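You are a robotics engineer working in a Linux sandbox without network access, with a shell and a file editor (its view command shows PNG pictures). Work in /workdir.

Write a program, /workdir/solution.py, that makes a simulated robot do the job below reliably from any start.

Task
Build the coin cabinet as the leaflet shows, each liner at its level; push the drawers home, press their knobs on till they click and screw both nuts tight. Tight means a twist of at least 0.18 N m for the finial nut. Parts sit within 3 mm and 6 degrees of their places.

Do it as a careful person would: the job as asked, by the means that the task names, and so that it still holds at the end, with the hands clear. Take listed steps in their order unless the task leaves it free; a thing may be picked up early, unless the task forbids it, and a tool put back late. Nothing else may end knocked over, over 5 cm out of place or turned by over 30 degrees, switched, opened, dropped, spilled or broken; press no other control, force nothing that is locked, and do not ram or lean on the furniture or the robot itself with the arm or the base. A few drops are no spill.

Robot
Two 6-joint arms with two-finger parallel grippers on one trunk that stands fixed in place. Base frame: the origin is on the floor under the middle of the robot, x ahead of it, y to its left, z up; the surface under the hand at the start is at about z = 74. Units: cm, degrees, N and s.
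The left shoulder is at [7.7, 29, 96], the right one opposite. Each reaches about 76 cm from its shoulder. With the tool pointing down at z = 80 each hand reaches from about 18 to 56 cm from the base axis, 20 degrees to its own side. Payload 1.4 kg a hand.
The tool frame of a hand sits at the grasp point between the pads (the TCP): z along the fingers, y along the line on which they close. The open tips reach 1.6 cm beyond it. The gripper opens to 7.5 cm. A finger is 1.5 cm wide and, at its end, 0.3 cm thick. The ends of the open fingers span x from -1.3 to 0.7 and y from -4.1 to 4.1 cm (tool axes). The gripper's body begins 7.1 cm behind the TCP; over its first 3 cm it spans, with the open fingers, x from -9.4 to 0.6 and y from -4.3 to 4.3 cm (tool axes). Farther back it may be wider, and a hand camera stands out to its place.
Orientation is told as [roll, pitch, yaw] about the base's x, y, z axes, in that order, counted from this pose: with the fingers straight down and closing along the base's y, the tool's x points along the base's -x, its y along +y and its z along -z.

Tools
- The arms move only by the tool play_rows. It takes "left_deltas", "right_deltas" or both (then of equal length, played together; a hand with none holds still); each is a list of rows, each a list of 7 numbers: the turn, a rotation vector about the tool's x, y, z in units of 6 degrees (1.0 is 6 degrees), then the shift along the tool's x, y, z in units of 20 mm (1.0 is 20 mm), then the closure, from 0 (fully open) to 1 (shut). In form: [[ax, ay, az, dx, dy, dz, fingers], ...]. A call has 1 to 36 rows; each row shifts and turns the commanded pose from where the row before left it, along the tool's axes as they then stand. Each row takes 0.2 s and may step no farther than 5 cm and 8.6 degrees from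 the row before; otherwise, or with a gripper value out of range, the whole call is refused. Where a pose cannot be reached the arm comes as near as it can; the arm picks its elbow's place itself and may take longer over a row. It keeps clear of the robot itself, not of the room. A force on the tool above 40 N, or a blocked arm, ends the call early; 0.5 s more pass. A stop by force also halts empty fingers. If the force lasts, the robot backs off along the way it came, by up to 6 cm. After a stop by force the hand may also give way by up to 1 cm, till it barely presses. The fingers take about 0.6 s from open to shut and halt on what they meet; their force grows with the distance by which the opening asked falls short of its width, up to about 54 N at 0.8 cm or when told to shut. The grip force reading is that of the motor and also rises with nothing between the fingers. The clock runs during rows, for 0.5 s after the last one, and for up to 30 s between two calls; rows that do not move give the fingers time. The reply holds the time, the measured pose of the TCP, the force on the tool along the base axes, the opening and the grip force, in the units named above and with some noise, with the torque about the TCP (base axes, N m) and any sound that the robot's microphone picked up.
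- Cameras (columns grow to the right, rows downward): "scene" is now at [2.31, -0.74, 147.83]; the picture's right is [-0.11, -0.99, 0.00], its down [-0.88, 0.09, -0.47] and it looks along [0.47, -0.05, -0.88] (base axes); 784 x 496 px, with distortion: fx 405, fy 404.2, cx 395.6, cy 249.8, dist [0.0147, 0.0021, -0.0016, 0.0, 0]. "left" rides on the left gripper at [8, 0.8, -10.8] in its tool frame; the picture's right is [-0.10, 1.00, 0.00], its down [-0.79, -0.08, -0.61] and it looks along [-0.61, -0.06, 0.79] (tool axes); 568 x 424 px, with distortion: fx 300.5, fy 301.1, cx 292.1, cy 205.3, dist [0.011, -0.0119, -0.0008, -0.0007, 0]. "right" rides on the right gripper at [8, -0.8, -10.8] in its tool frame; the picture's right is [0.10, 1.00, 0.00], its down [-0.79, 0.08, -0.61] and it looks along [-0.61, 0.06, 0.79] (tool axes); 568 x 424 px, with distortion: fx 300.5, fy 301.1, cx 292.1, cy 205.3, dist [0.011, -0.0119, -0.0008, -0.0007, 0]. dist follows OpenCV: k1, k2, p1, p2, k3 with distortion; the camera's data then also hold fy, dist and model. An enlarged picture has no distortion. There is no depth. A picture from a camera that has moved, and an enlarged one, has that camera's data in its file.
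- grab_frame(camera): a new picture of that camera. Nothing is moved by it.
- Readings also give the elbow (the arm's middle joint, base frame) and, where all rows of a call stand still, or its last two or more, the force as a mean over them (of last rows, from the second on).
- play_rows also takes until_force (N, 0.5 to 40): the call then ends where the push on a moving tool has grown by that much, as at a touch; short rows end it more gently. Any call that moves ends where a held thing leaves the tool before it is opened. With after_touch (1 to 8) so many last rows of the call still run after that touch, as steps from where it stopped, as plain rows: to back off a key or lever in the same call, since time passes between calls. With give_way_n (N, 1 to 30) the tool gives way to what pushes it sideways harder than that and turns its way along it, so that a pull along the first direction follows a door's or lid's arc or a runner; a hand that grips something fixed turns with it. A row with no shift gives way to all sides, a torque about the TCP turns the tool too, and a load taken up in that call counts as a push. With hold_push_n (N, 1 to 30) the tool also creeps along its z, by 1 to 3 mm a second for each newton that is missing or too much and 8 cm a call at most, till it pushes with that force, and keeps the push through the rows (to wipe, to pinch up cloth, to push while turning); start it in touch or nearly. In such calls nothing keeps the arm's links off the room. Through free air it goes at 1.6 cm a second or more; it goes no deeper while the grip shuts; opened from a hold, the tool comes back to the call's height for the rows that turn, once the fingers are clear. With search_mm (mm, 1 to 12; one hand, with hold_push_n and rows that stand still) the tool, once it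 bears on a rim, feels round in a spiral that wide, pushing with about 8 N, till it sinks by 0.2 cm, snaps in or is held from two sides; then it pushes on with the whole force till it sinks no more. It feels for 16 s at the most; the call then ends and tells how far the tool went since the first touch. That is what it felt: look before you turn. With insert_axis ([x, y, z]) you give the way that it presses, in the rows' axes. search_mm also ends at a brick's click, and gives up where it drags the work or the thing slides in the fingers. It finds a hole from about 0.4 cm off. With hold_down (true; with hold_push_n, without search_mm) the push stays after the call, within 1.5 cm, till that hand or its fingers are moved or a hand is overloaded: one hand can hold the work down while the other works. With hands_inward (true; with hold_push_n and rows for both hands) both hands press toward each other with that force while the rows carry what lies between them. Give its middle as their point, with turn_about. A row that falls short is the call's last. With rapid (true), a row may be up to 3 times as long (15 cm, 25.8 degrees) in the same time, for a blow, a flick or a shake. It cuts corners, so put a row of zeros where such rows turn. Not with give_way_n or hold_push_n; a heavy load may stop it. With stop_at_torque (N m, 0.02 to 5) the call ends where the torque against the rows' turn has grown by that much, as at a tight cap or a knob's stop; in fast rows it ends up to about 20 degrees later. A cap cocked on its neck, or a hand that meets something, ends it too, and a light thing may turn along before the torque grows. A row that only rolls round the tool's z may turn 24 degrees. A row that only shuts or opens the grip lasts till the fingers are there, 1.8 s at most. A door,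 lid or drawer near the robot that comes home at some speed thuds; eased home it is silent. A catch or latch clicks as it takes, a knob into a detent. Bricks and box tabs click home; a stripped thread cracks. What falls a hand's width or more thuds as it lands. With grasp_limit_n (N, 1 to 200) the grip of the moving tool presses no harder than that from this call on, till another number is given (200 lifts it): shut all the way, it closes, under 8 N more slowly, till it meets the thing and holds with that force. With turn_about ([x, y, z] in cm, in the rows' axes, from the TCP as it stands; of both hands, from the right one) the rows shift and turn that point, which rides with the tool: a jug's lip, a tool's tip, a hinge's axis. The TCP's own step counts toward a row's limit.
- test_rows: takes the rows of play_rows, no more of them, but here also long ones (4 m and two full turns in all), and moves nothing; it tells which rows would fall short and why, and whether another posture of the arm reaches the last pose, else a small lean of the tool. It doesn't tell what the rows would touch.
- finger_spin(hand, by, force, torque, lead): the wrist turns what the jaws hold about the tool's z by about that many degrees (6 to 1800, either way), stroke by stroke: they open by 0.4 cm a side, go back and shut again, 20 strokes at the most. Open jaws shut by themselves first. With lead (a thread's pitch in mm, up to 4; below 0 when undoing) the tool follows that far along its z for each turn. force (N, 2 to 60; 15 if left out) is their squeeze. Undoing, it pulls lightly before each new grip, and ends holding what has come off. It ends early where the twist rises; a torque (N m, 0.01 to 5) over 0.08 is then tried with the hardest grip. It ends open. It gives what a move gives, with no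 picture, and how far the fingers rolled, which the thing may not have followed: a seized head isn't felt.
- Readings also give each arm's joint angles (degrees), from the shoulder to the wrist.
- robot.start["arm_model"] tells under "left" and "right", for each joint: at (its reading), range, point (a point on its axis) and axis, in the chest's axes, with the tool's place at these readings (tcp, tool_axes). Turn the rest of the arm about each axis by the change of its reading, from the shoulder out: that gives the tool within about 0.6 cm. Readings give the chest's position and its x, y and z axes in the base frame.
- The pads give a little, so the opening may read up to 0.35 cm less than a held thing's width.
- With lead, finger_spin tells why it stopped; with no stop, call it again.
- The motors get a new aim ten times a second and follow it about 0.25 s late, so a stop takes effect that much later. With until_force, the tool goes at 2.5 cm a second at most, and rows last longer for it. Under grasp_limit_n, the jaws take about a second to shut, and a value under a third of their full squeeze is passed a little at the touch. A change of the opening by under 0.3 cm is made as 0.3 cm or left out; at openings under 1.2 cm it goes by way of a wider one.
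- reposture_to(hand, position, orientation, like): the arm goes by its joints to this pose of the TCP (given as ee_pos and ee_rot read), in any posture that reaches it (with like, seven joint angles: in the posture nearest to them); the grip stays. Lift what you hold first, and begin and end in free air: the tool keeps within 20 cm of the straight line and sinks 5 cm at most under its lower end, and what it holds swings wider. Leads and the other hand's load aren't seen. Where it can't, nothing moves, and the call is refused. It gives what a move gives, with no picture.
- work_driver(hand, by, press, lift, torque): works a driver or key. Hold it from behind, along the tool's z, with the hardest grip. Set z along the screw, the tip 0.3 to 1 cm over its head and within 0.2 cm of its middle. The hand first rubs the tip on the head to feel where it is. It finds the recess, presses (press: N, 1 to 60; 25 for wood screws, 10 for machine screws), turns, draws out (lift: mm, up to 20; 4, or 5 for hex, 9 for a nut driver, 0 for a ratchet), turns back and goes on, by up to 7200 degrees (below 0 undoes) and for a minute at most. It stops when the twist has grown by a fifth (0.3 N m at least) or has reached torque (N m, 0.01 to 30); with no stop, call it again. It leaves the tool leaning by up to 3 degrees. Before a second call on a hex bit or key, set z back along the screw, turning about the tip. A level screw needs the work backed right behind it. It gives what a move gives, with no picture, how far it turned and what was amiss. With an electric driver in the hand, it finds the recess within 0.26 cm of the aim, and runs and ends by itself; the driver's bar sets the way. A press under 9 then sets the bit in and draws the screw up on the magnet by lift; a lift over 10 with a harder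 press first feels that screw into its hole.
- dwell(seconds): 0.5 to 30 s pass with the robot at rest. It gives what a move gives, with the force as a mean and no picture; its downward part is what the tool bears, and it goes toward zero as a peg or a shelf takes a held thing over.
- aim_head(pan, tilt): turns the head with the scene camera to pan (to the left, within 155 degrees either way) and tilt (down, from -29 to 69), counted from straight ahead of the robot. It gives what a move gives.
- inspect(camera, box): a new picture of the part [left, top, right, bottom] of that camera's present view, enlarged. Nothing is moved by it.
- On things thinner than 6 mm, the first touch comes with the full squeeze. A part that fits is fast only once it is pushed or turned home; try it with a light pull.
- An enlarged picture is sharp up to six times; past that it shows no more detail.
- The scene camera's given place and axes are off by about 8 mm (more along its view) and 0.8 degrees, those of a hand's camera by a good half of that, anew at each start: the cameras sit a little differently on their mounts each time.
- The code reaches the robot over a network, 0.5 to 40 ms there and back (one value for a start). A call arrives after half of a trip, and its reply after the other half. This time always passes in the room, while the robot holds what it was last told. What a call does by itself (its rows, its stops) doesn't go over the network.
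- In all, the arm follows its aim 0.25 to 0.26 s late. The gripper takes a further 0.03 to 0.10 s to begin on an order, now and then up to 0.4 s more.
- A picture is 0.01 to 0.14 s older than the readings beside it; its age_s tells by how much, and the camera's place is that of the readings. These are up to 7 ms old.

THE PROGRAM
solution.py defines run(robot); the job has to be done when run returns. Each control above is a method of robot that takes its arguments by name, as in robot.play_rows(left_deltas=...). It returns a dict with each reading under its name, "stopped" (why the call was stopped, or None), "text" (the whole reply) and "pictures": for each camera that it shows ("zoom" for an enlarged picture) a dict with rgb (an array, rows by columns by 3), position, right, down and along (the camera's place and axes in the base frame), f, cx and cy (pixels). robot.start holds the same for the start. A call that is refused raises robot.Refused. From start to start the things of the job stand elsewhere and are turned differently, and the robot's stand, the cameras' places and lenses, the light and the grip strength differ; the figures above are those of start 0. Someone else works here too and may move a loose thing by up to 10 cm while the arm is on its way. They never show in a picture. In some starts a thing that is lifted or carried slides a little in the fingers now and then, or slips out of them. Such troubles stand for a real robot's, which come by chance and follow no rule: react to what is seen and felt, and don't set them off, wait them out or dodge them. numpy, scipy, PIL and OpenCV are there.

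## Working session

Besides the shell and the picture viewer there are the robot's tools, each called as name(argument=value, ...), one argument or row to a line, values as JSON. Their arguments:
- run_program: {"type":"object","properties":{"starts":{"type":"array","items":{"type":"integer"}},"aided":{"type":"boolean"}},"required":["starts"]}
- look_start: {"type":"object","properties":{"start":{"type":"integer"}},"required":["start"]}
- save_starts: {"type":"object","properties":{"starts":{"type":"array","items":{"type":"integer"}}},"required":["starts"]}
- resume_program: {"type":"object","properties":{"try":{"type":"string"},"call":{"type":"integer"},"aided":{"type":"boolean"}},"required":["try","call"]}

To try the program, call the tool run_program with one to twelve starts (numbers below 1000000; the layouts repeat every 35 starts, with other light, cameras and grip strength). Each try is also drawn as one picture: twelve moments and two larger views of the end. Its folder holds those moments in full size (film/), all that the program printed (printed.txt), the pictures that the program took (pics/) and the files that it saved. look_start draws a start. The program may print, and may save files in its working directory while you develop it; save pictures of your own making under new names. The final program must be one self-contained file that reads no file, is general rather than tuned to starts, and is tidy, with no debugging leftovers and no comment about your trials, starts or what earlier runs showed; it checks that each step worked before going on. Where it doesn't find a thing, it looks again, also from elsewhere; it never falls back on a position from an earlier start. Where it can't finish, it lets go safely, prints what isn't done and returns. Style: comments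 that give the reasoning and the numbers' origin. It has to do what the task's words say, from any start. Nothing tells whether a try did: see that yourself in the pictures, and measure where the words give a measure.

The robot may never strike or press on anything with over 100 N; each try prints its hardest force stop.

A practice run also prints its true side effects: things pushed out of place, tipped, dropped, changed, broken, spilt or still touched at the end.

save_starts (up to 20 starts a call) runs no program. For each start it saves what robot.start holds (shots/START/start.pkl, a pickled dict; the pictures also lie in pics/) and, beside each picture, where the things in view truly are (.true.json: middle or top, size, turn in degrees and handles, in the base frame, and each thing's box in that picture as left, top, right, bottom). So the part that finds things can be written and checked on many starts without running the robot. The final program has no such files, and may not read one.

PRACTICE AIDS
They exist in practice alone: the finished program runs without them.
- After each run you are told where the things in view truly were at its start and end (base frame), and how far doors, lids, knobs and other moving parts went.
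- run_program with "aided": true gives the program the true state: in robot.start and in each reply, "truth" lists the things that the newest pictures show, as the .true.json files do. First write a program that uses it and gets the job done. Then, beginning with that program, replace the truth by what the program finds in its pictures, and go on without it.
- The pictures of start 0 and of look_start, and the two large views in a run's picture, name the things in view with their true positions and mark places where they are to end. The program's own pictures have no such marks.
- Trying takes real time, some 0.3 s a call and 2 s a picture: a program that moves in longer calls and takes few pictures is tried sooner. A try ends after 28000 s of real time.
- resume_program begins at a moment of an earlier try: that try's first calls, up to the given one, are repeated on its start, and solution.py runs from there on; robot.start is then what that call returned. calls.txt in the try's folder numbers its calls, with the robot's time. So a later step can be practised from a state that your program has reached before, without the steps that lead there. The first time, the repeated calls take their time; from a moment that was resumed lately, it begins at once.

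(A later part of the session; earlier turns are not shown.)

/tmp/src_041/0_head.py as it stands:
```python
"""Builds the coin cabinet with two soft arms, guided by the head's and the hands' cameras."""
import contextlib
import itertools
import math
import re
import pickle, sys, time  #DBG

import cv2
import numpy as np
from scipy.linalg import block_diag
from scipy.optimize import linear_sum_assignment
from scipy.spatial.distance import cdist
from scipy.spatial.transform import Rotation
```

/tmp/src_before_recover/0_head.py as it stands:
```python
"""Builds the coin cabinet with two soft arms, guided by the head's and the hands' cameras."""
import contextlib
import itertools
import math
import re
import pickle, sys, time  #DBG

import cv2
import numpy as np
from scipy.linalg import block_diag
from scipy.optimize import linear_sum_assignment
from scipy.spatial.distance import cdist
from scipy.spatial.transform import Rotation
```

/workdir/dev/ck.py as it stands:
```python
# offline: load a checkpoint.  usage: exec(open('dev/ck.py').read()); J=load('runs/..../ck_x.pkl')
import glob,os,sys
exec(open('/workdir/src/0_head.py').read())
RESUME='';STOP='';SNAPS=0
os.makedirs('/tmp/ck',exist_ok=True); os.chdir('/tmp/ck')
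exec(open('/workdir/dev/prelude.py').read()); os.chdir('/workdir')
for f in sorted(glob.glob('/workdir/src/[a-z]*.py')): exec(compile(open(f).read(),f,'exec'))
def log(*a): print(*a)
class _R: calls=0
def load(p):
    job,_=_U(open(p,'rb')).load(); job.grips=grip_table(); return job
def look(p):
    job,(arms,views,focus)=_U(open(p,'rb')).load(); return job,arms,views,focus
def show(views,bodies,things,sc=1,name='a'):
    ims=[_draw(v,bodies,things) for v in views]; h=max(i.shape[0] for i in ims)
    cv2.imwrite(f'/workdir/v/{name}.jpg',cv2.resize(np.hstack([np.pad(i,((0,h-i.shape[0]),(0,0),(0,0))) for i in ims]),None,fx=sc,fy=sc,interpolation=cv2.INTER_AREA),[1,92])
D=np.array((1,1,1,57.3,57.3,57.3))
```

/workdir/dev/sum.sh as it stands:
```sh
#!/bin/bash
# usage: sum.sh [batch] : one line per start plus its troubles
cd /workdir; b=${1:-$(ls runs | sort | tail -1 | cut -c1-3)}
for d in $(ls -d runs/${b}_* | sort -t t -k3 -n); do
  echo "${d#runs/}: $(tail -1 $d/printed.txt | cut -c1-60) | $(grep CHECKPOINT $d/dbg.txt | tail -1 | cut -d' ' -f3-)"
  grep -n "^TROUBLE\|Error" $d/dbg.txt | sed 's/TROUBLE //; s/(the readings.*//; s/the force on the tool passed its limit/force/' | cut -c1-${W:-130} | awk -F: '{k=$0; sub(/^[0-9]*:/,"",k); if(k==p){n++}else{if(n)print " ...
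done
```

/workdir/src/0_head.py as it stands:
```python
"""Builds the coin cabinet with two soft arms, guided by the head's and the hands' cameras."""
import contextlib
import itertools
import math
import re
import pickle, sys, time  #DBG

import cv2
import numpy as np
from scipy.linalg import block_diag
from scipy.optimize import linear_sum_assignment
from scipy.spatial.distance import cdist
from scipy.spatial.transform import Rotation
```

run_program(
  starts=[1,2,3,4,5,6,7,8,9,10],
)

```text
start 1: the program ran to its end; ended at 1756 s after 1386 calls; force stops 0; side effects: none; picture: runs/042_start1/film.png
truly, at the start (base frame, cm): cabinet plinth middle [58.1, -1.8, 82.0], turned -89.0 degrees; cabinet side middle [58.2, 36.0, 80.8], turned 180.0 degrees; cabinet side middle [58.2, 18.0, 80.8], turned -180.0 degrees; cabinet back middle [63.7, 27.0, 80.5], turned -90.0 degrees; coin drawer middle [37.3, 34.5, 75.9], turned -90.0 degrees; dime liner middle [46.2, -22.1, 75.7], turned 94.0 degrees; coin drawer middle [37.3, 19.5, 75.9], turned -90.0 degrees; cent liner middle [36.3, -19.7, 75.7], turned -90.0 degrees; coin drawer middle [49.7, 34.5, 75.9], turned -90.0 degrees; nickel liner middle [46.6, -34.8, 75.7], turned 93.0 degrees; coin drawer middle [49.7, 19.5, 75.9], turned -90.0 degrees; quarter liner middle [35.0, -34.3, 75.7], turned -107.0 degrees; cabinet top middle [59.3, -22.3, 76.8], turned -90.0 degrees; name board middle [63.7, -39.0, 76.8], turned -90.0 degrees; drawer knob middle [34.5, -42.7, 76.1], turned -90.0 degrees; drawer knob middle [39.7, -42.7, 76.1], turned -90.0 degrees
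truly, at the end (base frame, cm): cabinet plinth middle [41.4, -2.0, 82.0], turned -112.0 degrees; cabinet side middle [43.8, 3.8, 81.4], turned -112.0 degrees; cabinet side middle [39.0, -7.8, 81.4], turned 67.0 degrees; cabinet back middle [45.8, -3.8, 81.5], turned -112.0 degrees; coin drawer middle [40.7, -1.7, 79.9], turned -113.0 degrees; dime liner middle [40.8, -1.8, 77.1], turned 67.0 degrees; coin drawer middle [40.7, -1.7, 76.9], turned -113.0 degrees; coin drawer middle [40.8, -1.8, 85.5], turned -112.0 degrees; coin drawer middle [40.8, -1.7, 82.7], turned -112.0 degrees; quarter liner middle [41.0, -1.9, 85.7], turned -112.0 degrees; cabinet top middle [59.2, -22.1, 76.8], turned -90.0 degrees; name board middle [63.5, -38.9, 76.8], turned -90.0 degrees; drawer knob middle [35.8, 0.3, 77.0], turned 67.0 degrees; drawer knob middle [35.8, 0.3, 80.0], turned 67.0 degrees; drawer knob middle [35.9, 0.3, 82.8], turned -112.0 degrees; drawer knob middle [28.0, -9.0, 74.9], turned -118.0 degrees
knob 3: the knob 1 is not seen in its place
knob 4: the knob 3 is not where it was
knob 4: the knob 3 is not where it was
knob 4: the fingers missed the knob 3
knob 4: the fingers missed the knob 3
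knob 4: the knob 3 is not seen in its place
not done: knob 4

start 2: the program ran to its end; ended at 351 s after 328 calls; force stops 0; side effects: none; picture: runs/042_start2/film.png
truly, at the start (base frame, cm): cabinet plinth middle [39.9, 14.0, 82.0], turned -93.0 degrees; cabinet side middle [43.2, 51.0, 80.8], turned 180.0 degrees; cabinet side middle [43.2, 33.0, 80.8], turned -180.0 degrees; cabinet back middle [48.7, 42.0, 80.5], turned -90.0 degrees; coin drawer middle [22.3, 49.5, 75.9], turned -90.0 degrees; dime liner middle [32.1, -4.7, 75.7], turned -90.0 degrees; coin drawer middle [22.3, 34.5, 75.9], turned -90.0 degrees; cent liner middle [21.0, -3.6, 75.7], turned 6.0 degrees; coin drawer middle [34.7, 49.5, 75.9], turned -90.0 degrees; nickel liner middle [32.1, -17.7, 75.7], turned -90.0 degrees; coin drawer middle [34.7, 34.5, 75.9], turned -90.0 degrees; quarter liner middle [21.3, -17.7, 75.7], turned -90.0 degrees; cabinet top middle [44.3, -7.3, 76.8], turned -90.0 degrees; name board middle [48.7, -24.0, 76.8], turned -90.0 degrees; drawer knob middle [19.5, -27.7, 76.1], turned -90.0 degrees; drawer knob middle [33.6, -26.1, 75.8], turned 126.0 degrees
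truly, at the end (base frame, cm): cabinet plinth middle [39.7, 13.9, 82.0], turned -99.0 degrees; cabinet side middle [40.7, 20.1, 81.4], turned -99.0 degrees; cabinet side middle [38.8, 7.8, 81.4], turned 81.0 degrees; cabinet back middle [44.5, 13.1, 81.5], turned 81.0 degrees; coin drawer middle [22.3, 49.5, 75.9], turned -90.0 degrees; dime liner middle [32.1, -4.7, 75.7], turned -90.0 degrees; coin drawer middle [22.3, 34.5, 75.9], turned -90.0 degrees; cent liner middle [21.0, -3.6, 75.7], turned 6.0 degrees; coin drawer middle [34.7, 49.5, 75.9], turned -90.0 degrees; nickel liner middle [32.1, -17.7, 75.7], turned -90.0 degrees; coin drawer middle [34.7, 34.5, 75.9], turned -90.0 degrees; quarter liner middle [21.3, -17.7, 75.7], turned -90.0 degrees; cabinet top middle [44.3, -7.3, 76.8], turned -90.0 degrees; name board middle [48.7, -24.0, 76.8], turned -90.0 degrees; drawer knob middle [19.5, -27.7, 76.1], turned -90.0 degrees; drawer knob middle [33.6, -26.1, 75.8], turned 126.0 degrees
liner 1: no hand can bring the green liner to its place
liner 1: no hand can bring the green liner to its place
liner 1: no hand can bring the green liner to its place
liner 1: no hand can bring the green liner to its place
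liner 1: no hand can bring the green liner to its place
not done: liner 1

start 3: the program ran to its end; ended at 1627 s after 1317 calls; force stops 0; side effects: none; picture: runs/042_start3/film.png
truly, at the start (base frame, cm): cabinet plinth middle [52.6, -1.6, 82.0], turned -84.0 degrees; cabinet side middle [53.2, 36.0, 80.8], turned 180.0 degrees; cabinet side middle [53.2, 18.0, 80.8], turned -180.0 degrees; cabinet back middle [58.7, 27.0, 80.5], turned -90.0 degrees; coin drawer middle [32.3, 34.5, 75.9], turned -90.0 degrees; dime liner middle [42.1, -19.7, 75.7], turned -90.0 degrees; coin drawer middle [32.3, 19.5, 75.9], turned -90.0 degrees; cent liner middle [28.0, -14.9, 75.7], turned -6.0 degrees; coin drawer middle [44.7, 34.5, 75.9], turned -90.0 degrees; nickel liner middle [42.1, -32.7, 75.7], turned -90.0 degrees; coin drawer middle [44.7, 19.5, 75.9], turned -90.0 degrees; quarter liner middle [31.3, -32.7, 75.7], turned -90.0 degrees; cabinet top middle [54.3, -22.3, 76.8], turned -90.0 degrees; name board middle [58.7, -39.0, 76.8], turned -90.0 degrees; drawer knob middle [29.5, -42.7, 76.1], turned -90.0 degrees; drawer knob middle [35.7, -40.3, 75.7], turned 171.0 degrees
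truly, at the end (base frame, cm): cabinet plinth middle [42.7, -2.0, 82.0], turned -113.0 degrees; cabinet side middle [45.1, 3.7, 81.4], turned -112.0 degrees; cabinet side middle [40.3, -7.8, 81.4], turned 67.0 degrees; cabinet back middle [47.1, -4.0, 81.5], turned -113.0 degrees; coin drawer middle [42.1, -1.8, 79.9], turned -112.0 degrees; dime liner middle [42.2, -1.8, 77.1], turned -113.0 degrees; coin drawer middle [42.1, -1.8, 76.9], turned -112.0 degrees; cent liner middle [42.2, -1.8, 80.1], turned 67.0 degrees; coin drawer middle [41.9, -1.8, 85.5], turned -113.0 degrees; nickel liner middle [42.2, -1.8, 82.9], turned -112.0 degrees; coin drawer middle [42.1, -1.8, 82.7], turned -113.0 degrees; quarter liner middle [42.1, -1.9, 85.7], turned 67.0 degrees; cabinet top middle [54.3, -22.3, 76.8], turned -90.0 degrees; name board middle [58.7, -39.0, 76.8], turned -90.0 degrees; drawer knob middle [37.1, 0.3, 80.0], turned -112.0 degrees; drawer knob middle [37.1, 0.3, 77.0], turned 68.0 degrees
liner 3: the blue liner is not where it was
knob 1: the knob 3 is not seen in its place
knob 1: the knob 3 is not seen in its place
knob 4: no hand can bring the knob 1 to its place
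knob 4: no hand can bring the knob 1 to its place
knob 4: no hand can bring the knob 1 to its place
knob 4: no hand can bring the knob 1 to its place
knob 4: no hand can bring the knob 1 to its place
not done: knob 4

start 4: the program ran to its end; ended at 1529 s after 1270 calls; force stops 0; side effects: none; picture: runs/042_start4/film.png
truly, at the start (base frame, cm): cabinet plinth middle [49.1, 15.3, 82.0], turned -89.0 degrees; cabinet side middle [53.2, 51.0, 80.8], turned -180.0 degrees; cabinet side middle [53.2, 33.0, 80.8], turned -180.0 degrees; cabinet back middle [58.7, 42.0, 80.5], turned -90.0 degrees; coin drawer middle [32.3, 49.5, 75.9], turned -90.0 degrees; dime liner middle [42.1, -4.7, 75.7], turned -90.0 degrees; coin drawer middle [32.3, 34.5, 75.9], turned -90.0 degrees; cent liner middle [31.6, -0.6, 75.7], turned -75.0 degrees; coin drawer middle [44.7, 49.5, 75.9], turned -90.0 degrees; nickel liner middle [42.1, -17.7, 75.7], turned -90.0 degrees; coin drawer middle [44.7, 34.5, 75.9], turned -90.0 degrees; quarter liner middle [30.2, -17.4, 75.7], turned 24.0 degrees; cabinet top middle [54.3, -7.3, 76.8], turned -90.0 degrees; name board middle [58.7, -24.0, 76.8], turned -90.0 degrees; drawer knob middle [29.5, -27.7, 76.1], turned -90.0 degrees; drawer knob middle [34.7, -27.7, 76.1], turned -90.0 degrees
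truly, at the end (base frame, cm): cabinet plinth middle [41.4, 14.3, 82.0], turned -99.0 degrees; cabinet side middle [42.4, 20.5, 81.4], turned -99.0 degrees; cabinet side middle [40.4, 8.1, 81.4], turned 80.0 degrees; cabinet back middle [46.1, 13.5, 81.5], turned 80.0 degrees; coin drawer middle [40.7, 14.4, 79.9], turned -99.0 degrees; coin drawer middle [40.8, 14.4, 76.9], turned -99.0 degrees; cent liner middle [40.8, 14.5, 80.1], turned -99.0 degrees; coin drawer middle [40.7, 14.3, 85.5], turned -100.0 degrees; nickel liner middle [40.9, 14.4, 82.9], turned -99.0 degrees; coin drawer middle [40.8, 14.4, 82.7], turned -99.0 degrees; quarter liner middle [40.7, 14.3, 85.7], turned 80.0 degrees; cabinet top middle [54.3, -7.3, 76.8], turned -90.0 degrees; name board middle [58.7, -24.0, 76.8], turned -90.0 degrees; drawer knob middle [35.4, 15.3, 80.0], turned 81.0 degrees; drawer knob middle [34.7, -27.7, 76.1], turned -90.0 degrees; drawer knob middle [35.5, 15.3, 77.0], turned 80.0 degrees
knob 4: the knob 1 is not where it was
knob 4: the knob 1 is not where it was
knob 4: the knob 1 is not where it was
knob 4: the knob 1 is not where it was
knob 4: no hand can bring the knob 1 to its place
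not done: knob 4

start 5: the program ran to its end; ended at 367 s after 320 calls; force stops 0; side effects: none; picture: runs/042_start5/film.png
truly, at the start (base frame, cm): cabinet plinth middle [52.7, -3.8, 82.0], turned -88.0 degrees; cabinet side middle [53.2, 31.0, 80.8], turned -180.0 degrees; cabinet side middle [53.2, 13.0, 80.8], turned -180.0 degrees; cabinet back middle [58.7, 22.0, 80.5], turned -90.0 degrees; coin drawer middle [32.3, 29.5, 75.9], turned -90.0 degrees; dime liner middle [42.1, -24.7, 75.7], turned -90.0 degrees; coin drawer middle [32.3, 14.5, 75.9], turned -90.0 degrees; cent liner middle [31.3, -24.7, 75.7], turned -90.0 degrees; coin drawer middle [44.7, 29.5, 75.9], turned -90.0 degrees; nickel liner middle [42.1, -37.7, 75.7], turned -90.0 degrees; coin drawer middle [44.7, 14.5, 75.9], turned -90.0 degrees; quarter liner middle [31.3, -37.7, 75.7], turned -90.0 degrees; cabinet top middle [54.3, -27.3, 76.8], turned -90.0 degrees; name board middle [58.7, -44.0, 76.8], turned -90.0 degrees; drawer knob middle [54.4, -43.9, 75.7], turned 140.0 degrees; drawer knob middle [49.9, -44.3, 75.7], turned -69.0 degrees
truly, at the end (base frame, cm): cabinet plinth middle [39.9, -6.9, 82.0], turned -88.0 degrees; cabinet side middle [39.6, -0.6, 81.4], turned -88.0 degrees; cabinet side middle [40.1, -13.1, 81.4], turned 92.0 degrees; cabinet back middle [58.7, 22.0, 80.5], turned -90.0 degrees; coin drawer middle [32.3, 29.5, 75.9], turned -90.0 degrees; dime liner middle [42.1, -24.7, 75.7], turned -90.0 degrees; coin drawer middle [32.3, 14.5, 75.9], turned -90.0 degrees; cent liner middle [31.3, -24.7, 75.7], turned -90.0 degrees; coin drawer middle [44.7, 29.5, 75.9], turned -90.0 degrees; nickel liner middle [42.1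, -37.7, 75.7], turned -90.0 degrees; coin drawer middle [44.7, 14.5, 75.9], turned -90.0 degrees; quarter liner middle [31.3, -37.7, 75.7], turned -90.0 degrees; cabinet top middle [54.3, -27.3, 76.8], turned -90.0 degrees; name board middle [58.7, -44.0, 76.8], turned -90.0 degrees; drawer knob middle [54.4, -43.9, 75.7], turned 140.0 degrees; drawer knob middle [49.9, -44.3, 75.7], turned -69.0 degrees
back: the back is not where it was
back: the back is not where it was
back: the back is not where it was
back: the back is not where it was
back: the back is not where it was
not done: back

start 6: the program ran to its end; ended at 1095 s after 875 calls; force stops 0; side effects: none; picture: runs/042_start6/film.png
truly, at the start (base frame, cm): cabinet plinth middle [51.8, 9.2, 82.0], turned -95.0 degrees; cabinet side middle [53.2, 46.0, 80.8], turned -180.0 degrees; cabinet side middle [53.2, 28.0, 80.8], turned -180.0 degrees; cabinet back middle [58.7, 37.0, 80.5], turned -90.0 degrees; coin drawer middle [32.3, 44.5, 75.9], turned -90.0 degrees; dime liner middle [41.7, -8.8, 75.7], turned -88.0 degrees; coin drawer middle [32.3, 29.5, 75.9], turned -90.0 degrees; cent liner middle [30.9, -9.2, 75.7], turned -88.0 degrees; coin drawer middle [44.7, 44.5, 75.9], turned -90.0 degrees; nickel liner middle [42.2, -21.8, 75.7], turned -88.0 degrees; coin drawer middle [44.7, 29.5, 75.9], turned -90.0 degrees; quarter liner middle [31.4, -22.2, 75.7], turned -88.0 degrees; cabinet top middle [54.0, -11.0, 76.8], turned -88.0 degrees; name board middle [59.0, -27.5, 76.8], turned -88.0 degrees; drawer knob middle [32.5, -32.0, 75.7], turned -7.0 degrees; drawer knob middle [35.1, -32.0, 76.1], turned -88.0 degrees
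truly, at the end (base frame, cm): cabinet plinth middle [41.2, 9.0, 82.0], turned -102.0 degrees; cabinet side middle [42.6, 15.1, 81.4], turned -102.0 degrees; cabinet side middle [39.9, 2.8, 81.4], turned 78.0 degrees; cabinet back middle [45.9, 7.9, 81.5], turned 78.0 degrees; coin drawer middle [40.6, 9.2, 79.9], turned -102.0 degrees; dime liner middle [40.6, 9.1, 77.1], turned -102.0 degrees; coin drawer middle [40.5, 9.1, 76.9], turned -102.0 degrees; cent liner middle [40.7, 9.2, 80.1], turned 78.0 degrees; coin drawer middle [40.6, 9.2, 85.5], turned -102.0 degrees; nickel liner middle [40.8, 9.1, 82.9], turned -102.0 degrees; coin drawer middle [40.6, 9.2, 82.7], turned -102.0 degrees; quarter liner middle [40.7, 9.2, 85.7], turned 78.0 degrees; cabinet top middle [54.0, -11.0, 76.8], turned -88.0 degrees; name board middle [59.0, -27.5, 76.8], turned -88.0 degrees; drawer knob middle [32.7, -32.0, 75.7], turned -15.0 degrees; drawer knob middle [35.1, -32.0, 76.1], turned -88.0 degrees
knob 1: no hand can bring the knob 1 to its place
knob 1: no hand can bring the knob 1 to its place
knob 1: no hand can bring the knob 1 to its place
knob 1: no hand can bring the knob 1 to its place
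knob 1: no hand can bring the knob 1 to its place
not done: knob 1

start 7: the program ran to its end; ended at 2149 s after 1568 calls; force stops 0; side effects: none; picture: runs/042_start7/film.png
truly, at the start (base frame, cm): cabinet plinth middle [49.8, 3.0, 82.0], turned -77.0 degrees; cabinet side middle [53.2, 41.0, 80.8], turned 180.0 degrees; cabinet side middle [53.2, 23.0, 80.8], turned -180.0 degrees; cabinet back middle [58.7, 32.0, 80.5], turned -90.0 degrees; coin drawer middle [32.3, 39.5, 75.9], turned -90.0 degrees; dime liner middle [42.1, -14.7, 75.7], turned -90.0 degrees; coin drawer middle [32.3, 24.5, 75.9], turned -90.0 degrees; cent liner middle [27.8, -8.7, 75.7], turned 74.0 degrees; coin drawer middle [44.7, 39.5, 75.9], turned -90.0 degrees; nickel liner middle [42.1, -27.7, 75.7], turned -90.0 degrees; coin drawer middle [44.7, 24.5, 75.9], turned -90.0 degrees; quarter liner middle [28.4, -26.7, 75.7], turned 86.0 degrees; cabinet top middle [54.3, -17.3, 76.8], turned -90.0 degrees; name board middle [58.7, -34.0, 76.8], turned -90.0 degrees; drawer knob middle [29.5, -37.7, 76.1], turned -90.0 degrees; drawer knob middle [36.9, -37.5, 75.7], turned 54.0 degrees
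truly, at the end (base frame, cm): cabinet plinth middle [41.1, 3.3, 82.0], turned -105.0 degrees; cabinet side middle [42.8, 9.3, 81.4], turned -105.0 degrees; cabinet side middle [39.5, -2.7, 81.4], turned 75.0 degrees; coin drawer middle [40.5, 3.4, 79.9], turned -105.0 degrees; coin drawer middle [40.4, 3.4, 76.9], turned -105.0 degrees; coin drawer middle [40.5, 3.4, 85.5], turned -105.0 degrees; coin drawer middle [40.5, 3.5, 82.7], turned -105.0 degrees; cabinet top middle [41.0, 3.3, 88.6], turned -105.0 degrees; name board middle [45.7, 2.1, 89.7], turned -105.0 degrees; drawer knob middle [35.3, 4.8, 77.0], turned -105.0 degrees; drawer knob middle [35.3, 4.8, 85.6], turned 75.0 degrees; drawer knob middle [35.3, 4.9, 82.8], turned 75.0 degrees; drawer knob middle [35.3, 4.8, 80.0], turned -105.0 degrees; finial nut middle [42.8, 9.6, 89.7], turned 74.0 degrees; finial nut middle [39.4, -2.9, 89.7], turned -118.0 degrees; drawer parts board middle [43.6, 32.0, 75.6], turned -91.0 degrees
liner 1: the green liner is not where it was
knob 2: the knob 1 is not seen in its place
all done

start 8: the program ran to its end; ended at 2093 s after 1512 calls; force stops 0; side effects: none; picture: runs/042_start8/film.png
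truly, at the start (base frame, cm): cabinet plinth middle [52.9, 3.7, 82.0], turned -81.0 degrees; cabinet side middle [53.2, 41.0, 80.8], turned -180.0 degrees; cabinet side middle [53.2, 23.0, 80.8], turned -180.0 degrees; cabinet back middle [58.7, 32.0, 80.5], turned -90.0 degrees; coin drawer middle [32.3, 39.5, 75.9], turned -90.0 degrees; dime liner middle [42.1, -14.7, 75.7], turned -90.0 degrees; coin drawer middle [32.3, 24.5, 75.9], turned -90.0 degrees; cent liner middle [31.3, -14.7, 75.7], turned -90.0 degrees; coin drawer middle [44.7, 39.5, 75.9], turned -90.0 degrees; nickel liner middle [41.9, -26.4, 75.7], turned -91.0 degrees; coin drawer middle [44.7, 24.5, 75.9], turned -90.0 degrees; quarter liner middle [31.3, -27.7, 75.7], turned -90.0 degrees; cabinet top middle [54.3, -17.3, 76.8], turned -90.0 degrees; name board middle [58.7, -34.0, 76.8], turned -90.0 degrees; drawer knob middle [29.5, -37.7, 76.1], turned -90.0 degrees; drawer knob middle [32.9, -36.2, 75.7], turned -90.0 degrees
truly, at the end (base frame, cm): cabinet plinth middle [42.1, 3.5, 82.0], turned -105.0 degrees; cabinet side middle [43.8, 9.5, 81.4], turned -105.0 degrees; cabinet side middle [40.5, -2.6, 81.4], turned 75.0 degrees; coin drawer middle [41.5, 3.7, 79.9], turned -105.0 degrees; coin drawer middle [41.5, 3.7, 76.9], turned -105.0 degrees; coin drawer middle [41.5, 3.7, 85.5], turned -105.0 degrees; coin drawer middle [41.5, 3.6, 82.7], turned -105.0 degrees; cabinet top middle [42.1, 3.5, 88.6], turned -105.0 degrees; name board middle [46.7, 2.2, 89.7], turned -105.0 degrees; drawer knob middle [36.4, 5.2, 85.6], turned 75.0 degrees; drawer knob middle [36.4, 5.1, 80.0], turned -105.0 degrees; drawer knob middle [36.3, 5.0, 82.8], turned 75.0 degrees; drawer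 knob middle [36.4, 5.1, 77.0], turned 75.0 degrees; finial nut middle [43.8, 9.7, 89.7], turned 71.0 degrees; finial nut middle [40.4, -2.8, 89.7], turned -59.0 degrees; drawer parts board middle [43.5, 32.2, 75.6], turned -92.0 degrees
right side: the left arm cannot reach there
knob 3: the knob 1 is not seen in its place
screw 1: the left arm cannot reach there
all done

start 9: the program ran to its end; ended at 387 s after 332 calls; force stops 0; side effects: none; picture: runs/042_start9/film.png
truly, at the start (base frame, cm): cabinet plinth middle [49.4, 4.3, 82.0], turned 92.0 degrees; cabinet side middle [48.2, 41.0, 80.8], turned 180.0 degrees; cabinet side middle [48.2, 23.0, 80.8], turned -180.0 degrees; cabinet back middle [53.7, 32.0, 80.5], turned -90.0 degrees; coin drawer middle [27.3, 39.5, 75.9], turned -90.0 degrees; dime liner middle [37.1, -14.7, 75.7], turned -90.0 degrees; coin drawer middle [27.3, 24.5, 75.9], turned -90.0 degrees; cent liner middle [23.6, -15.3, 75.7], turned 95.0 degrees; coin drawer middle [39.7, 39.5, 75.9], turned -90.0 degrees; nickel liner middle [37.1, -27.7, 75.7], turned -90.0 degrees; coin drawer middle [39.7, 24.5, 75.9], turned -90.0 degrees; quarter liner middle [23.8, -29.8, 75.7], turned -15.0 degrees; cabinet top middle [49.3, -17.3, 76.8], turned -90.0 degrees; name board middle [53.7, -34.0, 76.8], turned -90.0 degrees; drawer knob middle [24.5, -37.7, 76.1], turned -90.0 degrees; drawer knob middle [33.3, -36.3, 75.8], turned 128.0 degrees
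truly, at the end (base frame, cm): cabinet plinth middle [38.2, 3.4, 82.0], turned 91.0 degrees; cabinet side middle [38.1, 9.6, 81.4], turned -89.0 degrees; cabinet side middle [38.3, -2.9, 81.4], turned 91.0 degrees; cabinet back middle [53.7, 32.0, 80.5], turned -90.0 degrees; coin drawer middle [27.3, 39.5, 75.9], turned -90.0 degrees; dime liner middle [37.1, -14.7, 75.7], turned -90.0 degrees; coin drawer middle [27.3, 24.5, 75.9], turned -90.0 degrees; cent liner middle [23.6, -15.3, 75.7], turned 95.0 degrees; coin drawer middle [39.7, 39.5, 75.9], turned -90.0 degrees; nickel liner middle [37.1, -27.7, 75.7], turned -90.0 degrees; coin drawer middle [39.7, 24.5, 75.9], turned -90.0 degrees; quarter liner middle [23.8, -29.8, 75.7], turned -15.0 degrees; cabinet top middle [49.3, -17.3, 76.8], turned -90.0 degrees; name board middle [53.7, -34.0, 76.8], turned -90.0 degrees; drawer knob middle [24.5, -37.7, 76.1], turned -90.0 degrees; drawer knob middle [33.3, -36.3, 75.8], turned 128.0 degrees
right side: the left arm has no free way
right side: the left arm has no free way
back: no hand can bring the back to its place
back: no hand can bring the back to its place
back: no hand can bring the back to its place
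back: no hand can bring the back to its place
back: no hand can bring the back to its place
not done: back

start 10: the program ran to its end; ended at 2335 s after 1773 calls; force stops 0; side effects: none; picture: runs/042_start10/film.png
truly, at the start (base frame, cm): cabinet plinth middle [49.1, 7.7, 82.0], turned 169.0 degrees; cabinet side middle [53.2, 46.0, 80.8], turned -180.0 degrees; cabinet side middle [53.2, 28.0, 80.8], turned -180.0 degrees; cabinet back middle [58.7, 37.0, 80.5], turned -90.0 degrees; coin drawer middle [32.3, 44.5, 75.9], turned -90.0 degrees; dime liner middle [42.1, -9.7, 75.7], turned -90.0 degrees; coin drawer middle [32.3, 29.5, 75.9], turned -90.0 degrees; cent liner middle [31.0, -3.6, 75.7], turned 73.0 degrees; coin drawer middle [44.7, 44.5, 75.9], turned -90.0 degrees; nickel liner middle [42.1, -22.7, 75.7], turned -90.0 degrees; coin drawer middle [44.7, 29.5, 75.9], turned -90.0 degrees; quarter liner middle [31.3, -22.7, 75.7], turned -90.0 degrees; cabinet top middle [54.3, -12.3, 76.8], turned -90.0 degrees; name board middle [58.7, -29.0, 76.8], turned -90.0 degrees; drawer knob middle [29.5, -32.7, 76.1], turned -90.0 degrees; drawer knob middle [36.2, -30.4, 75.7], turned 45.0 degrees
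truly, at the end (base frame, cm): cabinet plinth middle [39.8, 8.2, 82.0], turned -102.0 degrees; cabinet side middle [41.1, 14.4, 81.4], turned -102.0 degrees; cabinet side middle [38.6, 2.1, 81.4], turned 78.0 degrees; coin drawer middle [39.2, 8.4, 79.9], turned -102.0 degrees; coin drawer middle [39.1, 8.3, 76.9], turned -102.0 degrees; coin drawer middle [39.2, 8.3, 85.5], turned -102.0 degrees; coin drawer middle [39.1, 8.4, 82.7], turned -101.0 degrees; cabinet top middle [39.8, 8.1, 88.6], turned -101.0 degrees; name board middle [58.2, -29.3, 76.8], turned -88.0 degrees; drawer knob middle [34.0, 9.5, 80.0], turned 78.0 degrees; drawer knob middle [33.9, 9.4, 85.6], turned 78.0 degrees; drawer knob middle [33.9, 9.5, 82.8], turned -101.0 degrees; drawer knob middle [33.9, 9.4, 77.0], turned 78.0 degrees; finial nut middle [38.5, 1.9, 89.7], turned 178.0 degrees; finial nut middle [42.1, -9.2, 75.9], turned -28.0 degrees; liner parts board middle [42.6, -20.4, 75.0], turned -88.0 degrees
nut 2: the left arm stopped in row 5 (left hand): the held thing left the tool; the commanded pose is now the measured one
nut 2: the nut 1 is not found
nut 2: the nut 1 is not found
nut 2: the nut 1 is not found
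nut 2: the nut 1 is not found
not done: nut 2
```

```bash
cd /workdir; dev/sum.sh
```

```text
042_start1: not done: knob 4 | end call 1382 real 1975 t 1741.9
   1060:knob 3 the knob 1 is not seen in its place 
   1173:knob 4 the knob 3 is not where it was 
     +1
   1310:knob 4 the fingers missed the knob 3 
     +1
   1389:knob 4 the knob 3 is not seen in its place 
042_start2: not done: liner 1 | end call 326 real 478 t 345.4
   308:liner 1 no hand can bring the green liner to its place 
     +4
042_start3: not done: knob 4 | end call 1315 real 1901 t 1620.1
   574:liner 3 the blue liner is not where it was 
   933:knob 1 the knob 3 is not seen in its place 
     +1
   1183:knob 4 no hand can bring the knob 1 to its place 
     +4
042_start4: not done: knob 4 | end call 1268 real 1714 t 1522.7
   1125:knob 4 the knob 1 is not where it was 
     +3
   1194:knob 4 no hand can bring the knob 1 to its place 
042_start5: not done: back | end call 317 real 470 t 358.9
   342:back the back is not where it was 
     +4
042_start6: not done: knob 1 | end call 873 real 1277 t 1086.6
   803:knob 1 no hand can bring the knob 1 to its place 
     +4
042_start7: all done | end call 1565 real 2261 t 2139.8
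   333:liner 1 the green liner is not where it was 
   983:knob 2 the knob 1 is not seen in its place 
042_start8: all done | end call 1509 real 2240 t 2083.0
   193:right side the left arm cannot reach there 
   1010:knob 3 the knob 1 is not seen in its place 
   1196:screw 1 the left arm cannot reach there 
042_start9: not done: back | end call 330 real 563 t 380.0
   255:right side the left arm has no free way 
     +1
   377:back no hand can bring the back to its place 
     +4
042_start10: not done: nut 2 | end call 1753 real 2297 t 2305.9
   1313:nut 2 the left arm stopped in row 5 (left hand): the held thing left the tool; the commanded pose is now the measured one 
   1403:nut 2 the nut 1 is not found 
     +3
```

```bash
cd /workdir; dev/l 042_start9 1 400 | grep -v "^[0-9]*  look\|line up\|wiggle" | head -60; echo; dev/l 042_start5 330 380 | head -14;  A=1 dev/l 042_start5 338 342
```

```text
1 === CHECKPOINT survey call 0 real 2 t None
4 calibrated [ 0. -0. -0.14 -0.03 0.42 0. ]
5 calibrated [ 0. -0. -0.23 0.13 0.28 0. ]
125 calibrated [ 0. -0. -0.1 0.23 0.43 0. ]
141 missing ['back'] ['green', 'red', 'blue', 'orange']
146 errors [ 0.05 0. 0.18 0.03 0.09 -0.35] [-0.14 0.04 -0.13 -1.35 1.24 1.91 0.01 -0.01 0.01 0.27 0.21 -0. ]
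152 errors [ 0.48 0.05 0.07 -0.12 0.03 0.09] [ 0.03 0.03 -0.04 -0.34 -0.95 -0.47 -0. 0.02 0.02 0.2 -0.1 0.02]
154  watch right from [ -0.92 -33.69 6.33] sine 1.00 []
162 looked around -6 -14 []
164 === CHECKPOINT plinth call 34 real 136 t 59.4
165 plinth True 10.06320953692348 2.4408892954079704
166 GRIP left -0.03346569973748083 [0. 0. 0.] z [ 0.24 -0.66 -0.71] x [-0.24 0.66 -0.71]
170  at grip, miss [-0.01 0.02 0.06 -0.05 -0.21 -0.02] opening 2.30
172 GRIP right -0.033235130548381044 [0. 0. 0.] z [ 0.7 0.12 -0.71] x [-0.7 -0.12 -0.71]
176  at grip, miss [ 0.06 -0.04 0.04 -0.1 -0.26 0.15] opening 2.30
178  carried [-0.24 -0.19 0.04 -1. 2.2 -0.45] [ 0.13 -0.18 -0.03 -0.16 1.29 0.31] [0.52, 0.54]
183 plinth True 0.5105694305126544 1.3314046874937162
184 === CHECKPOINT draw left call 67 real 172 t 105.8
185 DRAW 0.957019040747582
186 === CHECKPOINT left side call 67 real 172 t 105.8
187 TAKE left side left score -1.0 tcp [-1.07 0. 11.14] z [ 0.26 0. -0.97] x [-0.97 0. -0.26] to [39.39 9.99 75.38] 1
191  at grip, miss [-0.01 -0. -0.1 0.04 0.24 -0.03] opening 3.12
193 PUT left side left [39.39 9.99 75.38] 0
195  watch right from [ -9.02 -17.12 -5.21] sine 0.99 [(0.72), (0.78)]
241   fed in: off 0.07
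245  placed left side True off 0.10 [-0.07 0.03 0. 0.11 0.23 0.34]
246 === CHECKPOINT right side call 132 real 243 t 175.9
247 TAKE right side left score -1.7 tcp [ 1.82 0. 11.25] z [ 0.5 0. -0.87] x [-0.87 0. -0.5 ] to [39.6 -3. 75.38] 1
252  at grip, miss [-0.02 0.05 -0.08 0.17 0. -0.04] opening 2.42
254 PUT right side left [39.68 -2.94 75.38] 0
255 TROUBLE right side the left arm has no free way 
271 PUT right side left [39.64 -2.95 75.38] 0
272 TROUBLE right side the left arm has no free way 
273 PUT right side left [27.16 3.68 74. ] 0
291  placed right side True off 0.07 [ 0.05 -0.02 -0.05 -0.17 0.02 0.02]
318 TAKE right side left score -0.2 tcp [-4.12 0. 11.14] z [ 0.71 0. -0.71] x [-0.71 0. -0.71] to [39.62 -2.98 75.38] 1
322  at grip, miss [ 0.03 -0. 0.08 -0.1 -0.08 -0.11] opening 3.12
324 PUT right side left [39.62 -3.03 75.4 ] 0
326  watch right from [ 0.75 -19.34 -5.21] sine 0.96 [(0.34), (0.42)]
371   fed in: off 0.18
375  placed right side True off 0.09 [-0.06 -0.02 0.01 -0.05 0.39 0.25]
376 === CHECKPOINT back call 260 real 482 t 341.1
377 TROUBLE back no hand can bring the back to its place 
398 TROUBLE back no hand can bring the back to its place 

331   fed in: off 0.08
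332  look #20 c224 True [0.89, 0.79, 0.88] right [-0.05 -0.03 -0.06 0.06 0.11 -0.2 ] left [ 0. 0.03 -0.02 0.01 -0.02 -0.01] 
335  placed right side True off 0.12 [-0.1 -0.04 -0. -0.07 -0.05 -0.13]
336 === CHECKPOINT back call 224 real 353 t 280.3
337 TAKE back left score -0.2 tcp [ 0. -2.12 11.24] z [ 0. 0.71 -0.71] x [ 0. -0.71 -0.71] to [44.99 -6.81 75.7 ] -178
340  look #21 c229 False [0.56, 0.49, 0.55] left [-0.06 -0.04 0.02 -0.14 0.07 -0.09] 
342 TROUBLE back the back is not where it was 
362 TAKE back right score -0.2 tcp [ 0. -0.88 11.24] z [ 0. -0.71 -0.71] x [ 0. 0.71 -0.71] to [45. -6.8 75.68] -178
364  look #22 c251 False [0.6, 0.56, 0.59] right [ 0.19 -0.09 -0.12 -0.36 -0.42 -0.25] 
366 TROUBLE back the back is not where it was 
338 travel right 1 legs to [ 24.41 -33.65 113.22] [-10. -30. 95. 80. 0. 0.] lag [ 0.52 -0.85 1.63 -0.98 0.03 0.1 ]
339 travel left 1 legs to [51.51 -0.34 88. ] [-25. 46. 67. 39. -42. 53.] lag [ 0.21 0.21 -0.51 0.49 -0.01 -0.41]
340  look #21 c229 False [0.56, 0.49, 0.55] left [-0.06 -0.04 0.02 -0.14 0.07 -0.09] 
341       back [-0.8 -0.64 -0. -0.4 0.05 0.76] 0.54/85 0.17/49 | 85 88 81 69 98 97
342 TROUBLE back the back is not where it was 
```

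```bash
cd /workdir; for s in 5 9; do grep -n "spot back\|spot.*tray\|spot plinth\|spot.*side" runs/042_start$s/dbg.txt | awk -F: '$1<165' | cut -c1-90 | head -44; done; python3 - <<'E'
import cv2,glob,numpy as np
I=[cv2.imread(sorted(glob.glob(f'/workdir/runs/042_start{s}/pics/*scene.png'))[3])[130:420,100:640] for s in (5,9)]
cv2.imwrite('/workdir/v/a.jpg',cv2.resize(np.hstack(I),None,fx=1.6,fy=1.6,interpolation=cv2.INTER_CUBIC))
E
```

```text
6:   spot right tray [ 43.26 -34.62  74.  ] 0 0.92 378 False
7:   spot right tray [ 39.66 -34.61  74.  ] 0 0.7 314 False
8:   spot right tray [ 39.54 -34.6   74.  ] 0 0.7 311 False
9:   spot right tray [ 43.22 -34.61  74.  ] 0 0.93 385 False
10:   spot right tray [ 44.01 -34.62  73.99] -1 0.82 332 False
11:   spot right tray [ 48.26 -34.64  74.  ] 0 0.62 240 False
12:   spot left tray [43.83 21.58 74.01] 0 0.74 335 False
13:   spot left tray [46.26 21.54 74.  ] 0 0.78 348 False
14:   spot left tray [39.49 21.59 74.  ] 0 0.71 334 False
15:   spot left tray [43.9  19.93 74.01] -1 0.63 284 False
16:   spot left tray [43.86 22.06 73.99] 0 0.66 304 False
17:   spot left tray [46.24 21.99 73.99] -1 0.72 321 False
35:   spot plinth [53.   -4.15 74.06] 1 0.97 1212 False
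36:   spot plinth [53.   -4.15 74.06] -179 0.98 1169 False
37:   spot plinth [55.54 -4.06 73.99] 1 0.56 711 False
38:   spot plinth [34.29 30.35 74.24] 89 0.45 481 False
39:   spot left side [56.17 12.68 74.78] -91 0.52 912 False
40:   spot left side [56.02 12.97 74.79] 91 0.61 276 False
41:   spot left side [56.3  30.77 74.82] -91 0.51 916 False
42:   spot left side [55.71 30.81 74.79] 90 0.42 229 False
43:   spot left side [54.14 12.61 74.78] 89 0.9 525 False
44:   spot left side [54.28 30.81 74.82] 90 0.96 644 False
45:   spot left side [46.13  2.57 74.  ] 1 0.5 800 False
46:   spot left side [ 46.08 -10.32  74.  ] 1 0.43 215 False
47:   spot left side [54.09 12.61 74.8 ] -91 0.75 1441 False
48:   spot left side [54.25 30.79 74.81] -90 0.94 1848 False
49:   spot left side [45.92  4.68 74.  ] -178 0.47 252 False
50:   spot left side [ 46.04 -10.32  74.  ] -179 0.29 251 False
51:   spot right side [56.05 12.98 74.79] -89 0.63 334 False
52:   spot right side [56.1  12.96 74.8 ] 90 0.55 938 False
53:   spot right side [55.72 30.81 74.79] -91 0.33 185 False
54:   spot right side [55.72 30.81 74.79] 89 0.42 164 False
55:   spot right side [54.07 12.7  74.81] 90 0.93 1743 False
56:   spot right side [54.25 30.77 74.81] 90 0.74 1275 True
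57:   spot right side [45.92  4.65 74.  ] 2 0.47 246 False
58:   spot right side [ 45.88 -10.18  74.  ] -12 0.35 148 False
59:   spot right side [54.14 12.71 74.8 ] -90 0.83 500 False
60:   spot right side [54.28 30.82 74.81] -90 0.88 611 True
61:   spot right side [46.13  2.58 74.  ] -179 0.4 607 False
62:   spot right side [ 46.42 -10.3   74.  ] -178 0.32 147 False
63:   spot back [61.17 21.3  74.78] 0 0.36 86 False
64:   spot back [54.32 12.79 74.8 ] -8 0.89 173 True
65:   spot back [50.73  2.5  73.99] 90 0.64 277 False
66:   spot back [42.37 31.4  74.81] 88 0.36 122 False
6:   spot right tray [ 39.22 -24.59  74.02] 0 0.69 382 False
7:   spot right tray [ 36.8  -24.6   74.01] 0 0.67 381 False
8:   spot right tray [ 39.55 -24.56  74.  ] 0 0.69 366 False
9:   spot right tray [ 42.47 -24.58  74.01] 0 0.58 294 False
10:   spot right tray [ 46.08 -24.56  74.  ] 0 0.56 279 False
11:   spot right tray [ 33.97 -24.58  74.01] 0 0.68 266 False
12:   spot left tray [37.06 31.61 74.  ] 0 0.72 440 False
13:   spot left tray [36.39 31.62 73.99] 0 0.68 408 False
14:   spot left tray [32.03 31.6  73.99] 0 0.7 312 False
15:   spot left tray [37.04 31.58 74.  ] 0 0.69 427 False
16:   spot left tray [36.41 34.12 73.99] 0 0.48 299 False
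17:   spot left tray [31.72 31.43 74.  ] 2 0.57 257 False
39:   spot plinth [50.38  4.13 74.  ] 2 0.94 694 False
40:   spot plinth [50.38  4.13 74.  ] -178 0.98 678 False
41:   spot plinth [50.39  4.14 73.99] 2 0.94 695 False
42:   spot plinth [ 49.96 -17.11  74.72] 0 0.37 335 False
43:   spot left side [47.6  22.59 74.86] -90 0.5 714 False
44:   spot left side [46.81 22.32 74.83] 90 0.44 213 False
45:   spot left side [47.7  40.45 74.82] -90 0.62 727 False
46:   spot left side [47.36 40.27 74.81] 90 0.44 152 False
47:   spot left side [49.52 22.85 74.79] 90 0.95 501 False
48:   spot left side [49.56 40.93 74.8 ] 90 0.92 373 False
49:   spot left side [45.18 -3.06 74.01] 2 0.57 305 False
50:   spot left side [44.  -3.4 74. ] -178 0.34 310 False
51:   spot left side [49.47 22.82 74.79] -90 0.79 1328 False
52:   spot left side [49.54 40.91 74.8 ] -90 0.98 1223 False
53:   spot left side [43.89 -2.85 74.  ] -178 0.28 249 False
54:   spot left side [43.99 -3.46 74.  ] 2 0.45 230 False
55:   spot right side [47.22 22.51 74.86] -90 0.43 266 False
56:   spot right side [47.6  22.61 74.87] 90 0.59 839 False
57:   spot right side [47.31 40.67 74.82] -90 0.58 240 False
58:   spot right side [47.72 40.45 74.82] 90 0.6 711 False
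59:   spot right side [49.47 22.84 74.8 ] 90 0.98 1625 False
60:   spot right side [49.55 40.84 74.79] 89 0.79 746 True
61:   spot right side [43.62 -3.04 74.  ] -4 0.36 156 False
62:   spot right side [44.   -3.35 74.  ] -178 0.47 246 False
63:   spot right side [49.49 22.84 74.79] -90 0.86 577 False
64:   spot right side [49.56 40.93 74.8 ] -90 0.88 379 True
65:   spot right side [44.02 -2.98 74.  ] -178 0.49 259 False
66:   spot right side [43.99 -3.46 74.  ] 2 0.46 453 False
67:   spot back [51.76 31.53 74.81] -2 0.61 162 False
68:   spot back [20.08 34.16 74.48] 0 0.68 193 False
69:   spot back [43.01 36.56 74.8 ] 162 0.39 150 False
70:   spot back [20.   34.16 74.8 ] 180 0.47 160 False
```

View /workdir/v/a.jpg

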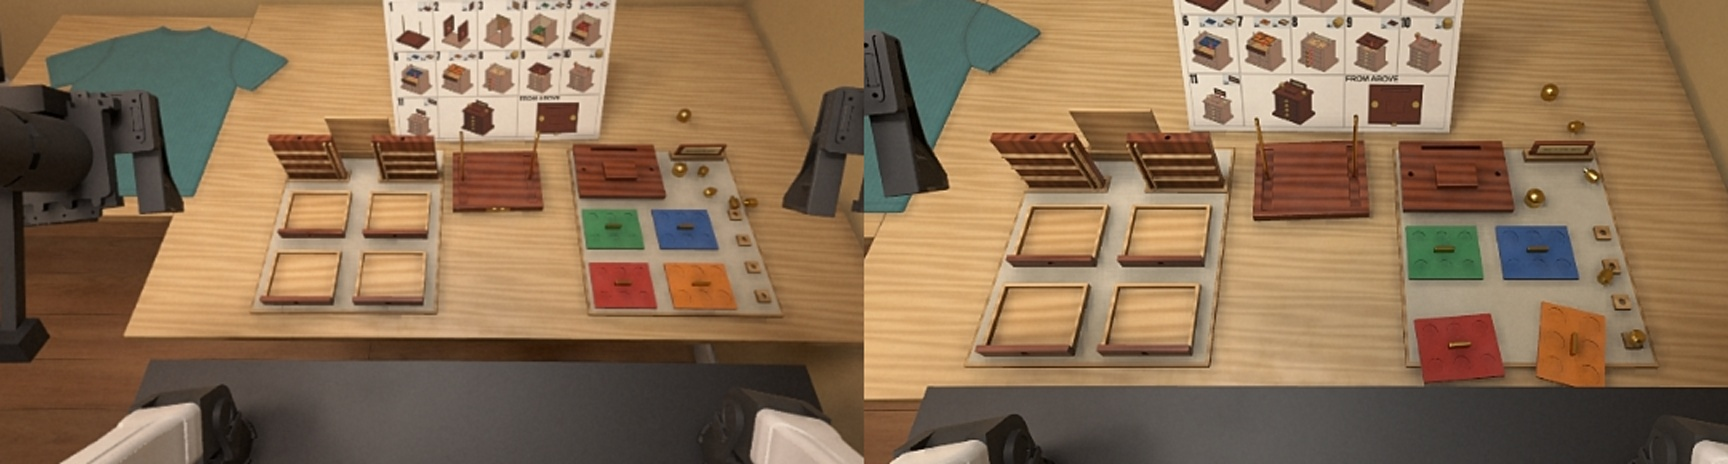

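```bash
cd /workdir; cat >> dev/ck.py <<'E'
import json
def pic(path):
    d=json.load(open(path[:-4]+'.json')); d=d.get('camera',d) if isinstance(d.get('camera'),dict) else d
    d['rgb']=cv2.imread(path)[...,::-1].copy(); return d
def pics(run,kind=''): return sorted(glob.glob(f'/workdir/runs/{run}/pics/*{kind}.png'),key=lambda f:int(os.path.basename(f).split('_')[0]))
E
cat runs/042_start9/pics/004_zoom.json | head -c 600; echo; ls runs/042_start9/pics | head -30 | tr '\n' ' '; sed -n 1,40p runs/042_start9/calls.txt | cut -c1-110
```

```text
000_left.json 000_left.png 000_right.json 000_right.png 000_scene.json 000_scene.png 004_scene.json 004_scene.png 006_scene.json 006_scene.png 007_scene.json 007_scene.png 008_zoom.json 008_zoom.png 009_zoom.json 009_zoom.png 010_zoom.json 010_zoom.png 011_zoom.json 011_zoom.png 012_zoom.json 012_zoom.png 013_zoom.json 013_zoom.png 014_zoom.json 014_zoom.png 015_zoom.json 015_zoom.png 016_zoom.json 016_zoom.png 1 3.4 s play_rows
2 6.0 s play_rows
3 6.0 s grab_frame
4 7.2 s aim_head
5 7.2 s grab_frame
6 7.2 s grab_frame
7 7.3 s inspect
8 7.4 s inspect
9 7.5 s inspect
10 7.5 s inspect
11 7.6 s inspect
12 7.7 s inspect
13 7.8 s inspect
14 7.8 s inspect
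15 7.9 s inspect
16 8.0 s inspect
17 8.0 s inspect
18 8.1 s inspect
19 12.6 s inspect
20 34.4 s play_rows
21 34.4 s grab_frame
22 37.5 s play_rows
23 37.5 s grab_frame
24 41.0 s play_rows
25 43.2 s play_rows
26 43.2 s grab_frame
27 46.6 s play_rows
28 46.7 s grab_frame
29 50.0 s play_rows
30 50.8 s play_rows
31 54.4 s play_rows
32 54.4 s grab_frame
33 55.2 s grab_frame
34 59.4 s play_rows
35 59.4 s inspect
36 60.6 s play_rows
37 64.0 s play_rows
38 64.0 s grab_frame
39 64.1 s inspect
40 67.2 s play_rowscat: runs/042_start9/pics/004_zoom.json: No such file or directory
```

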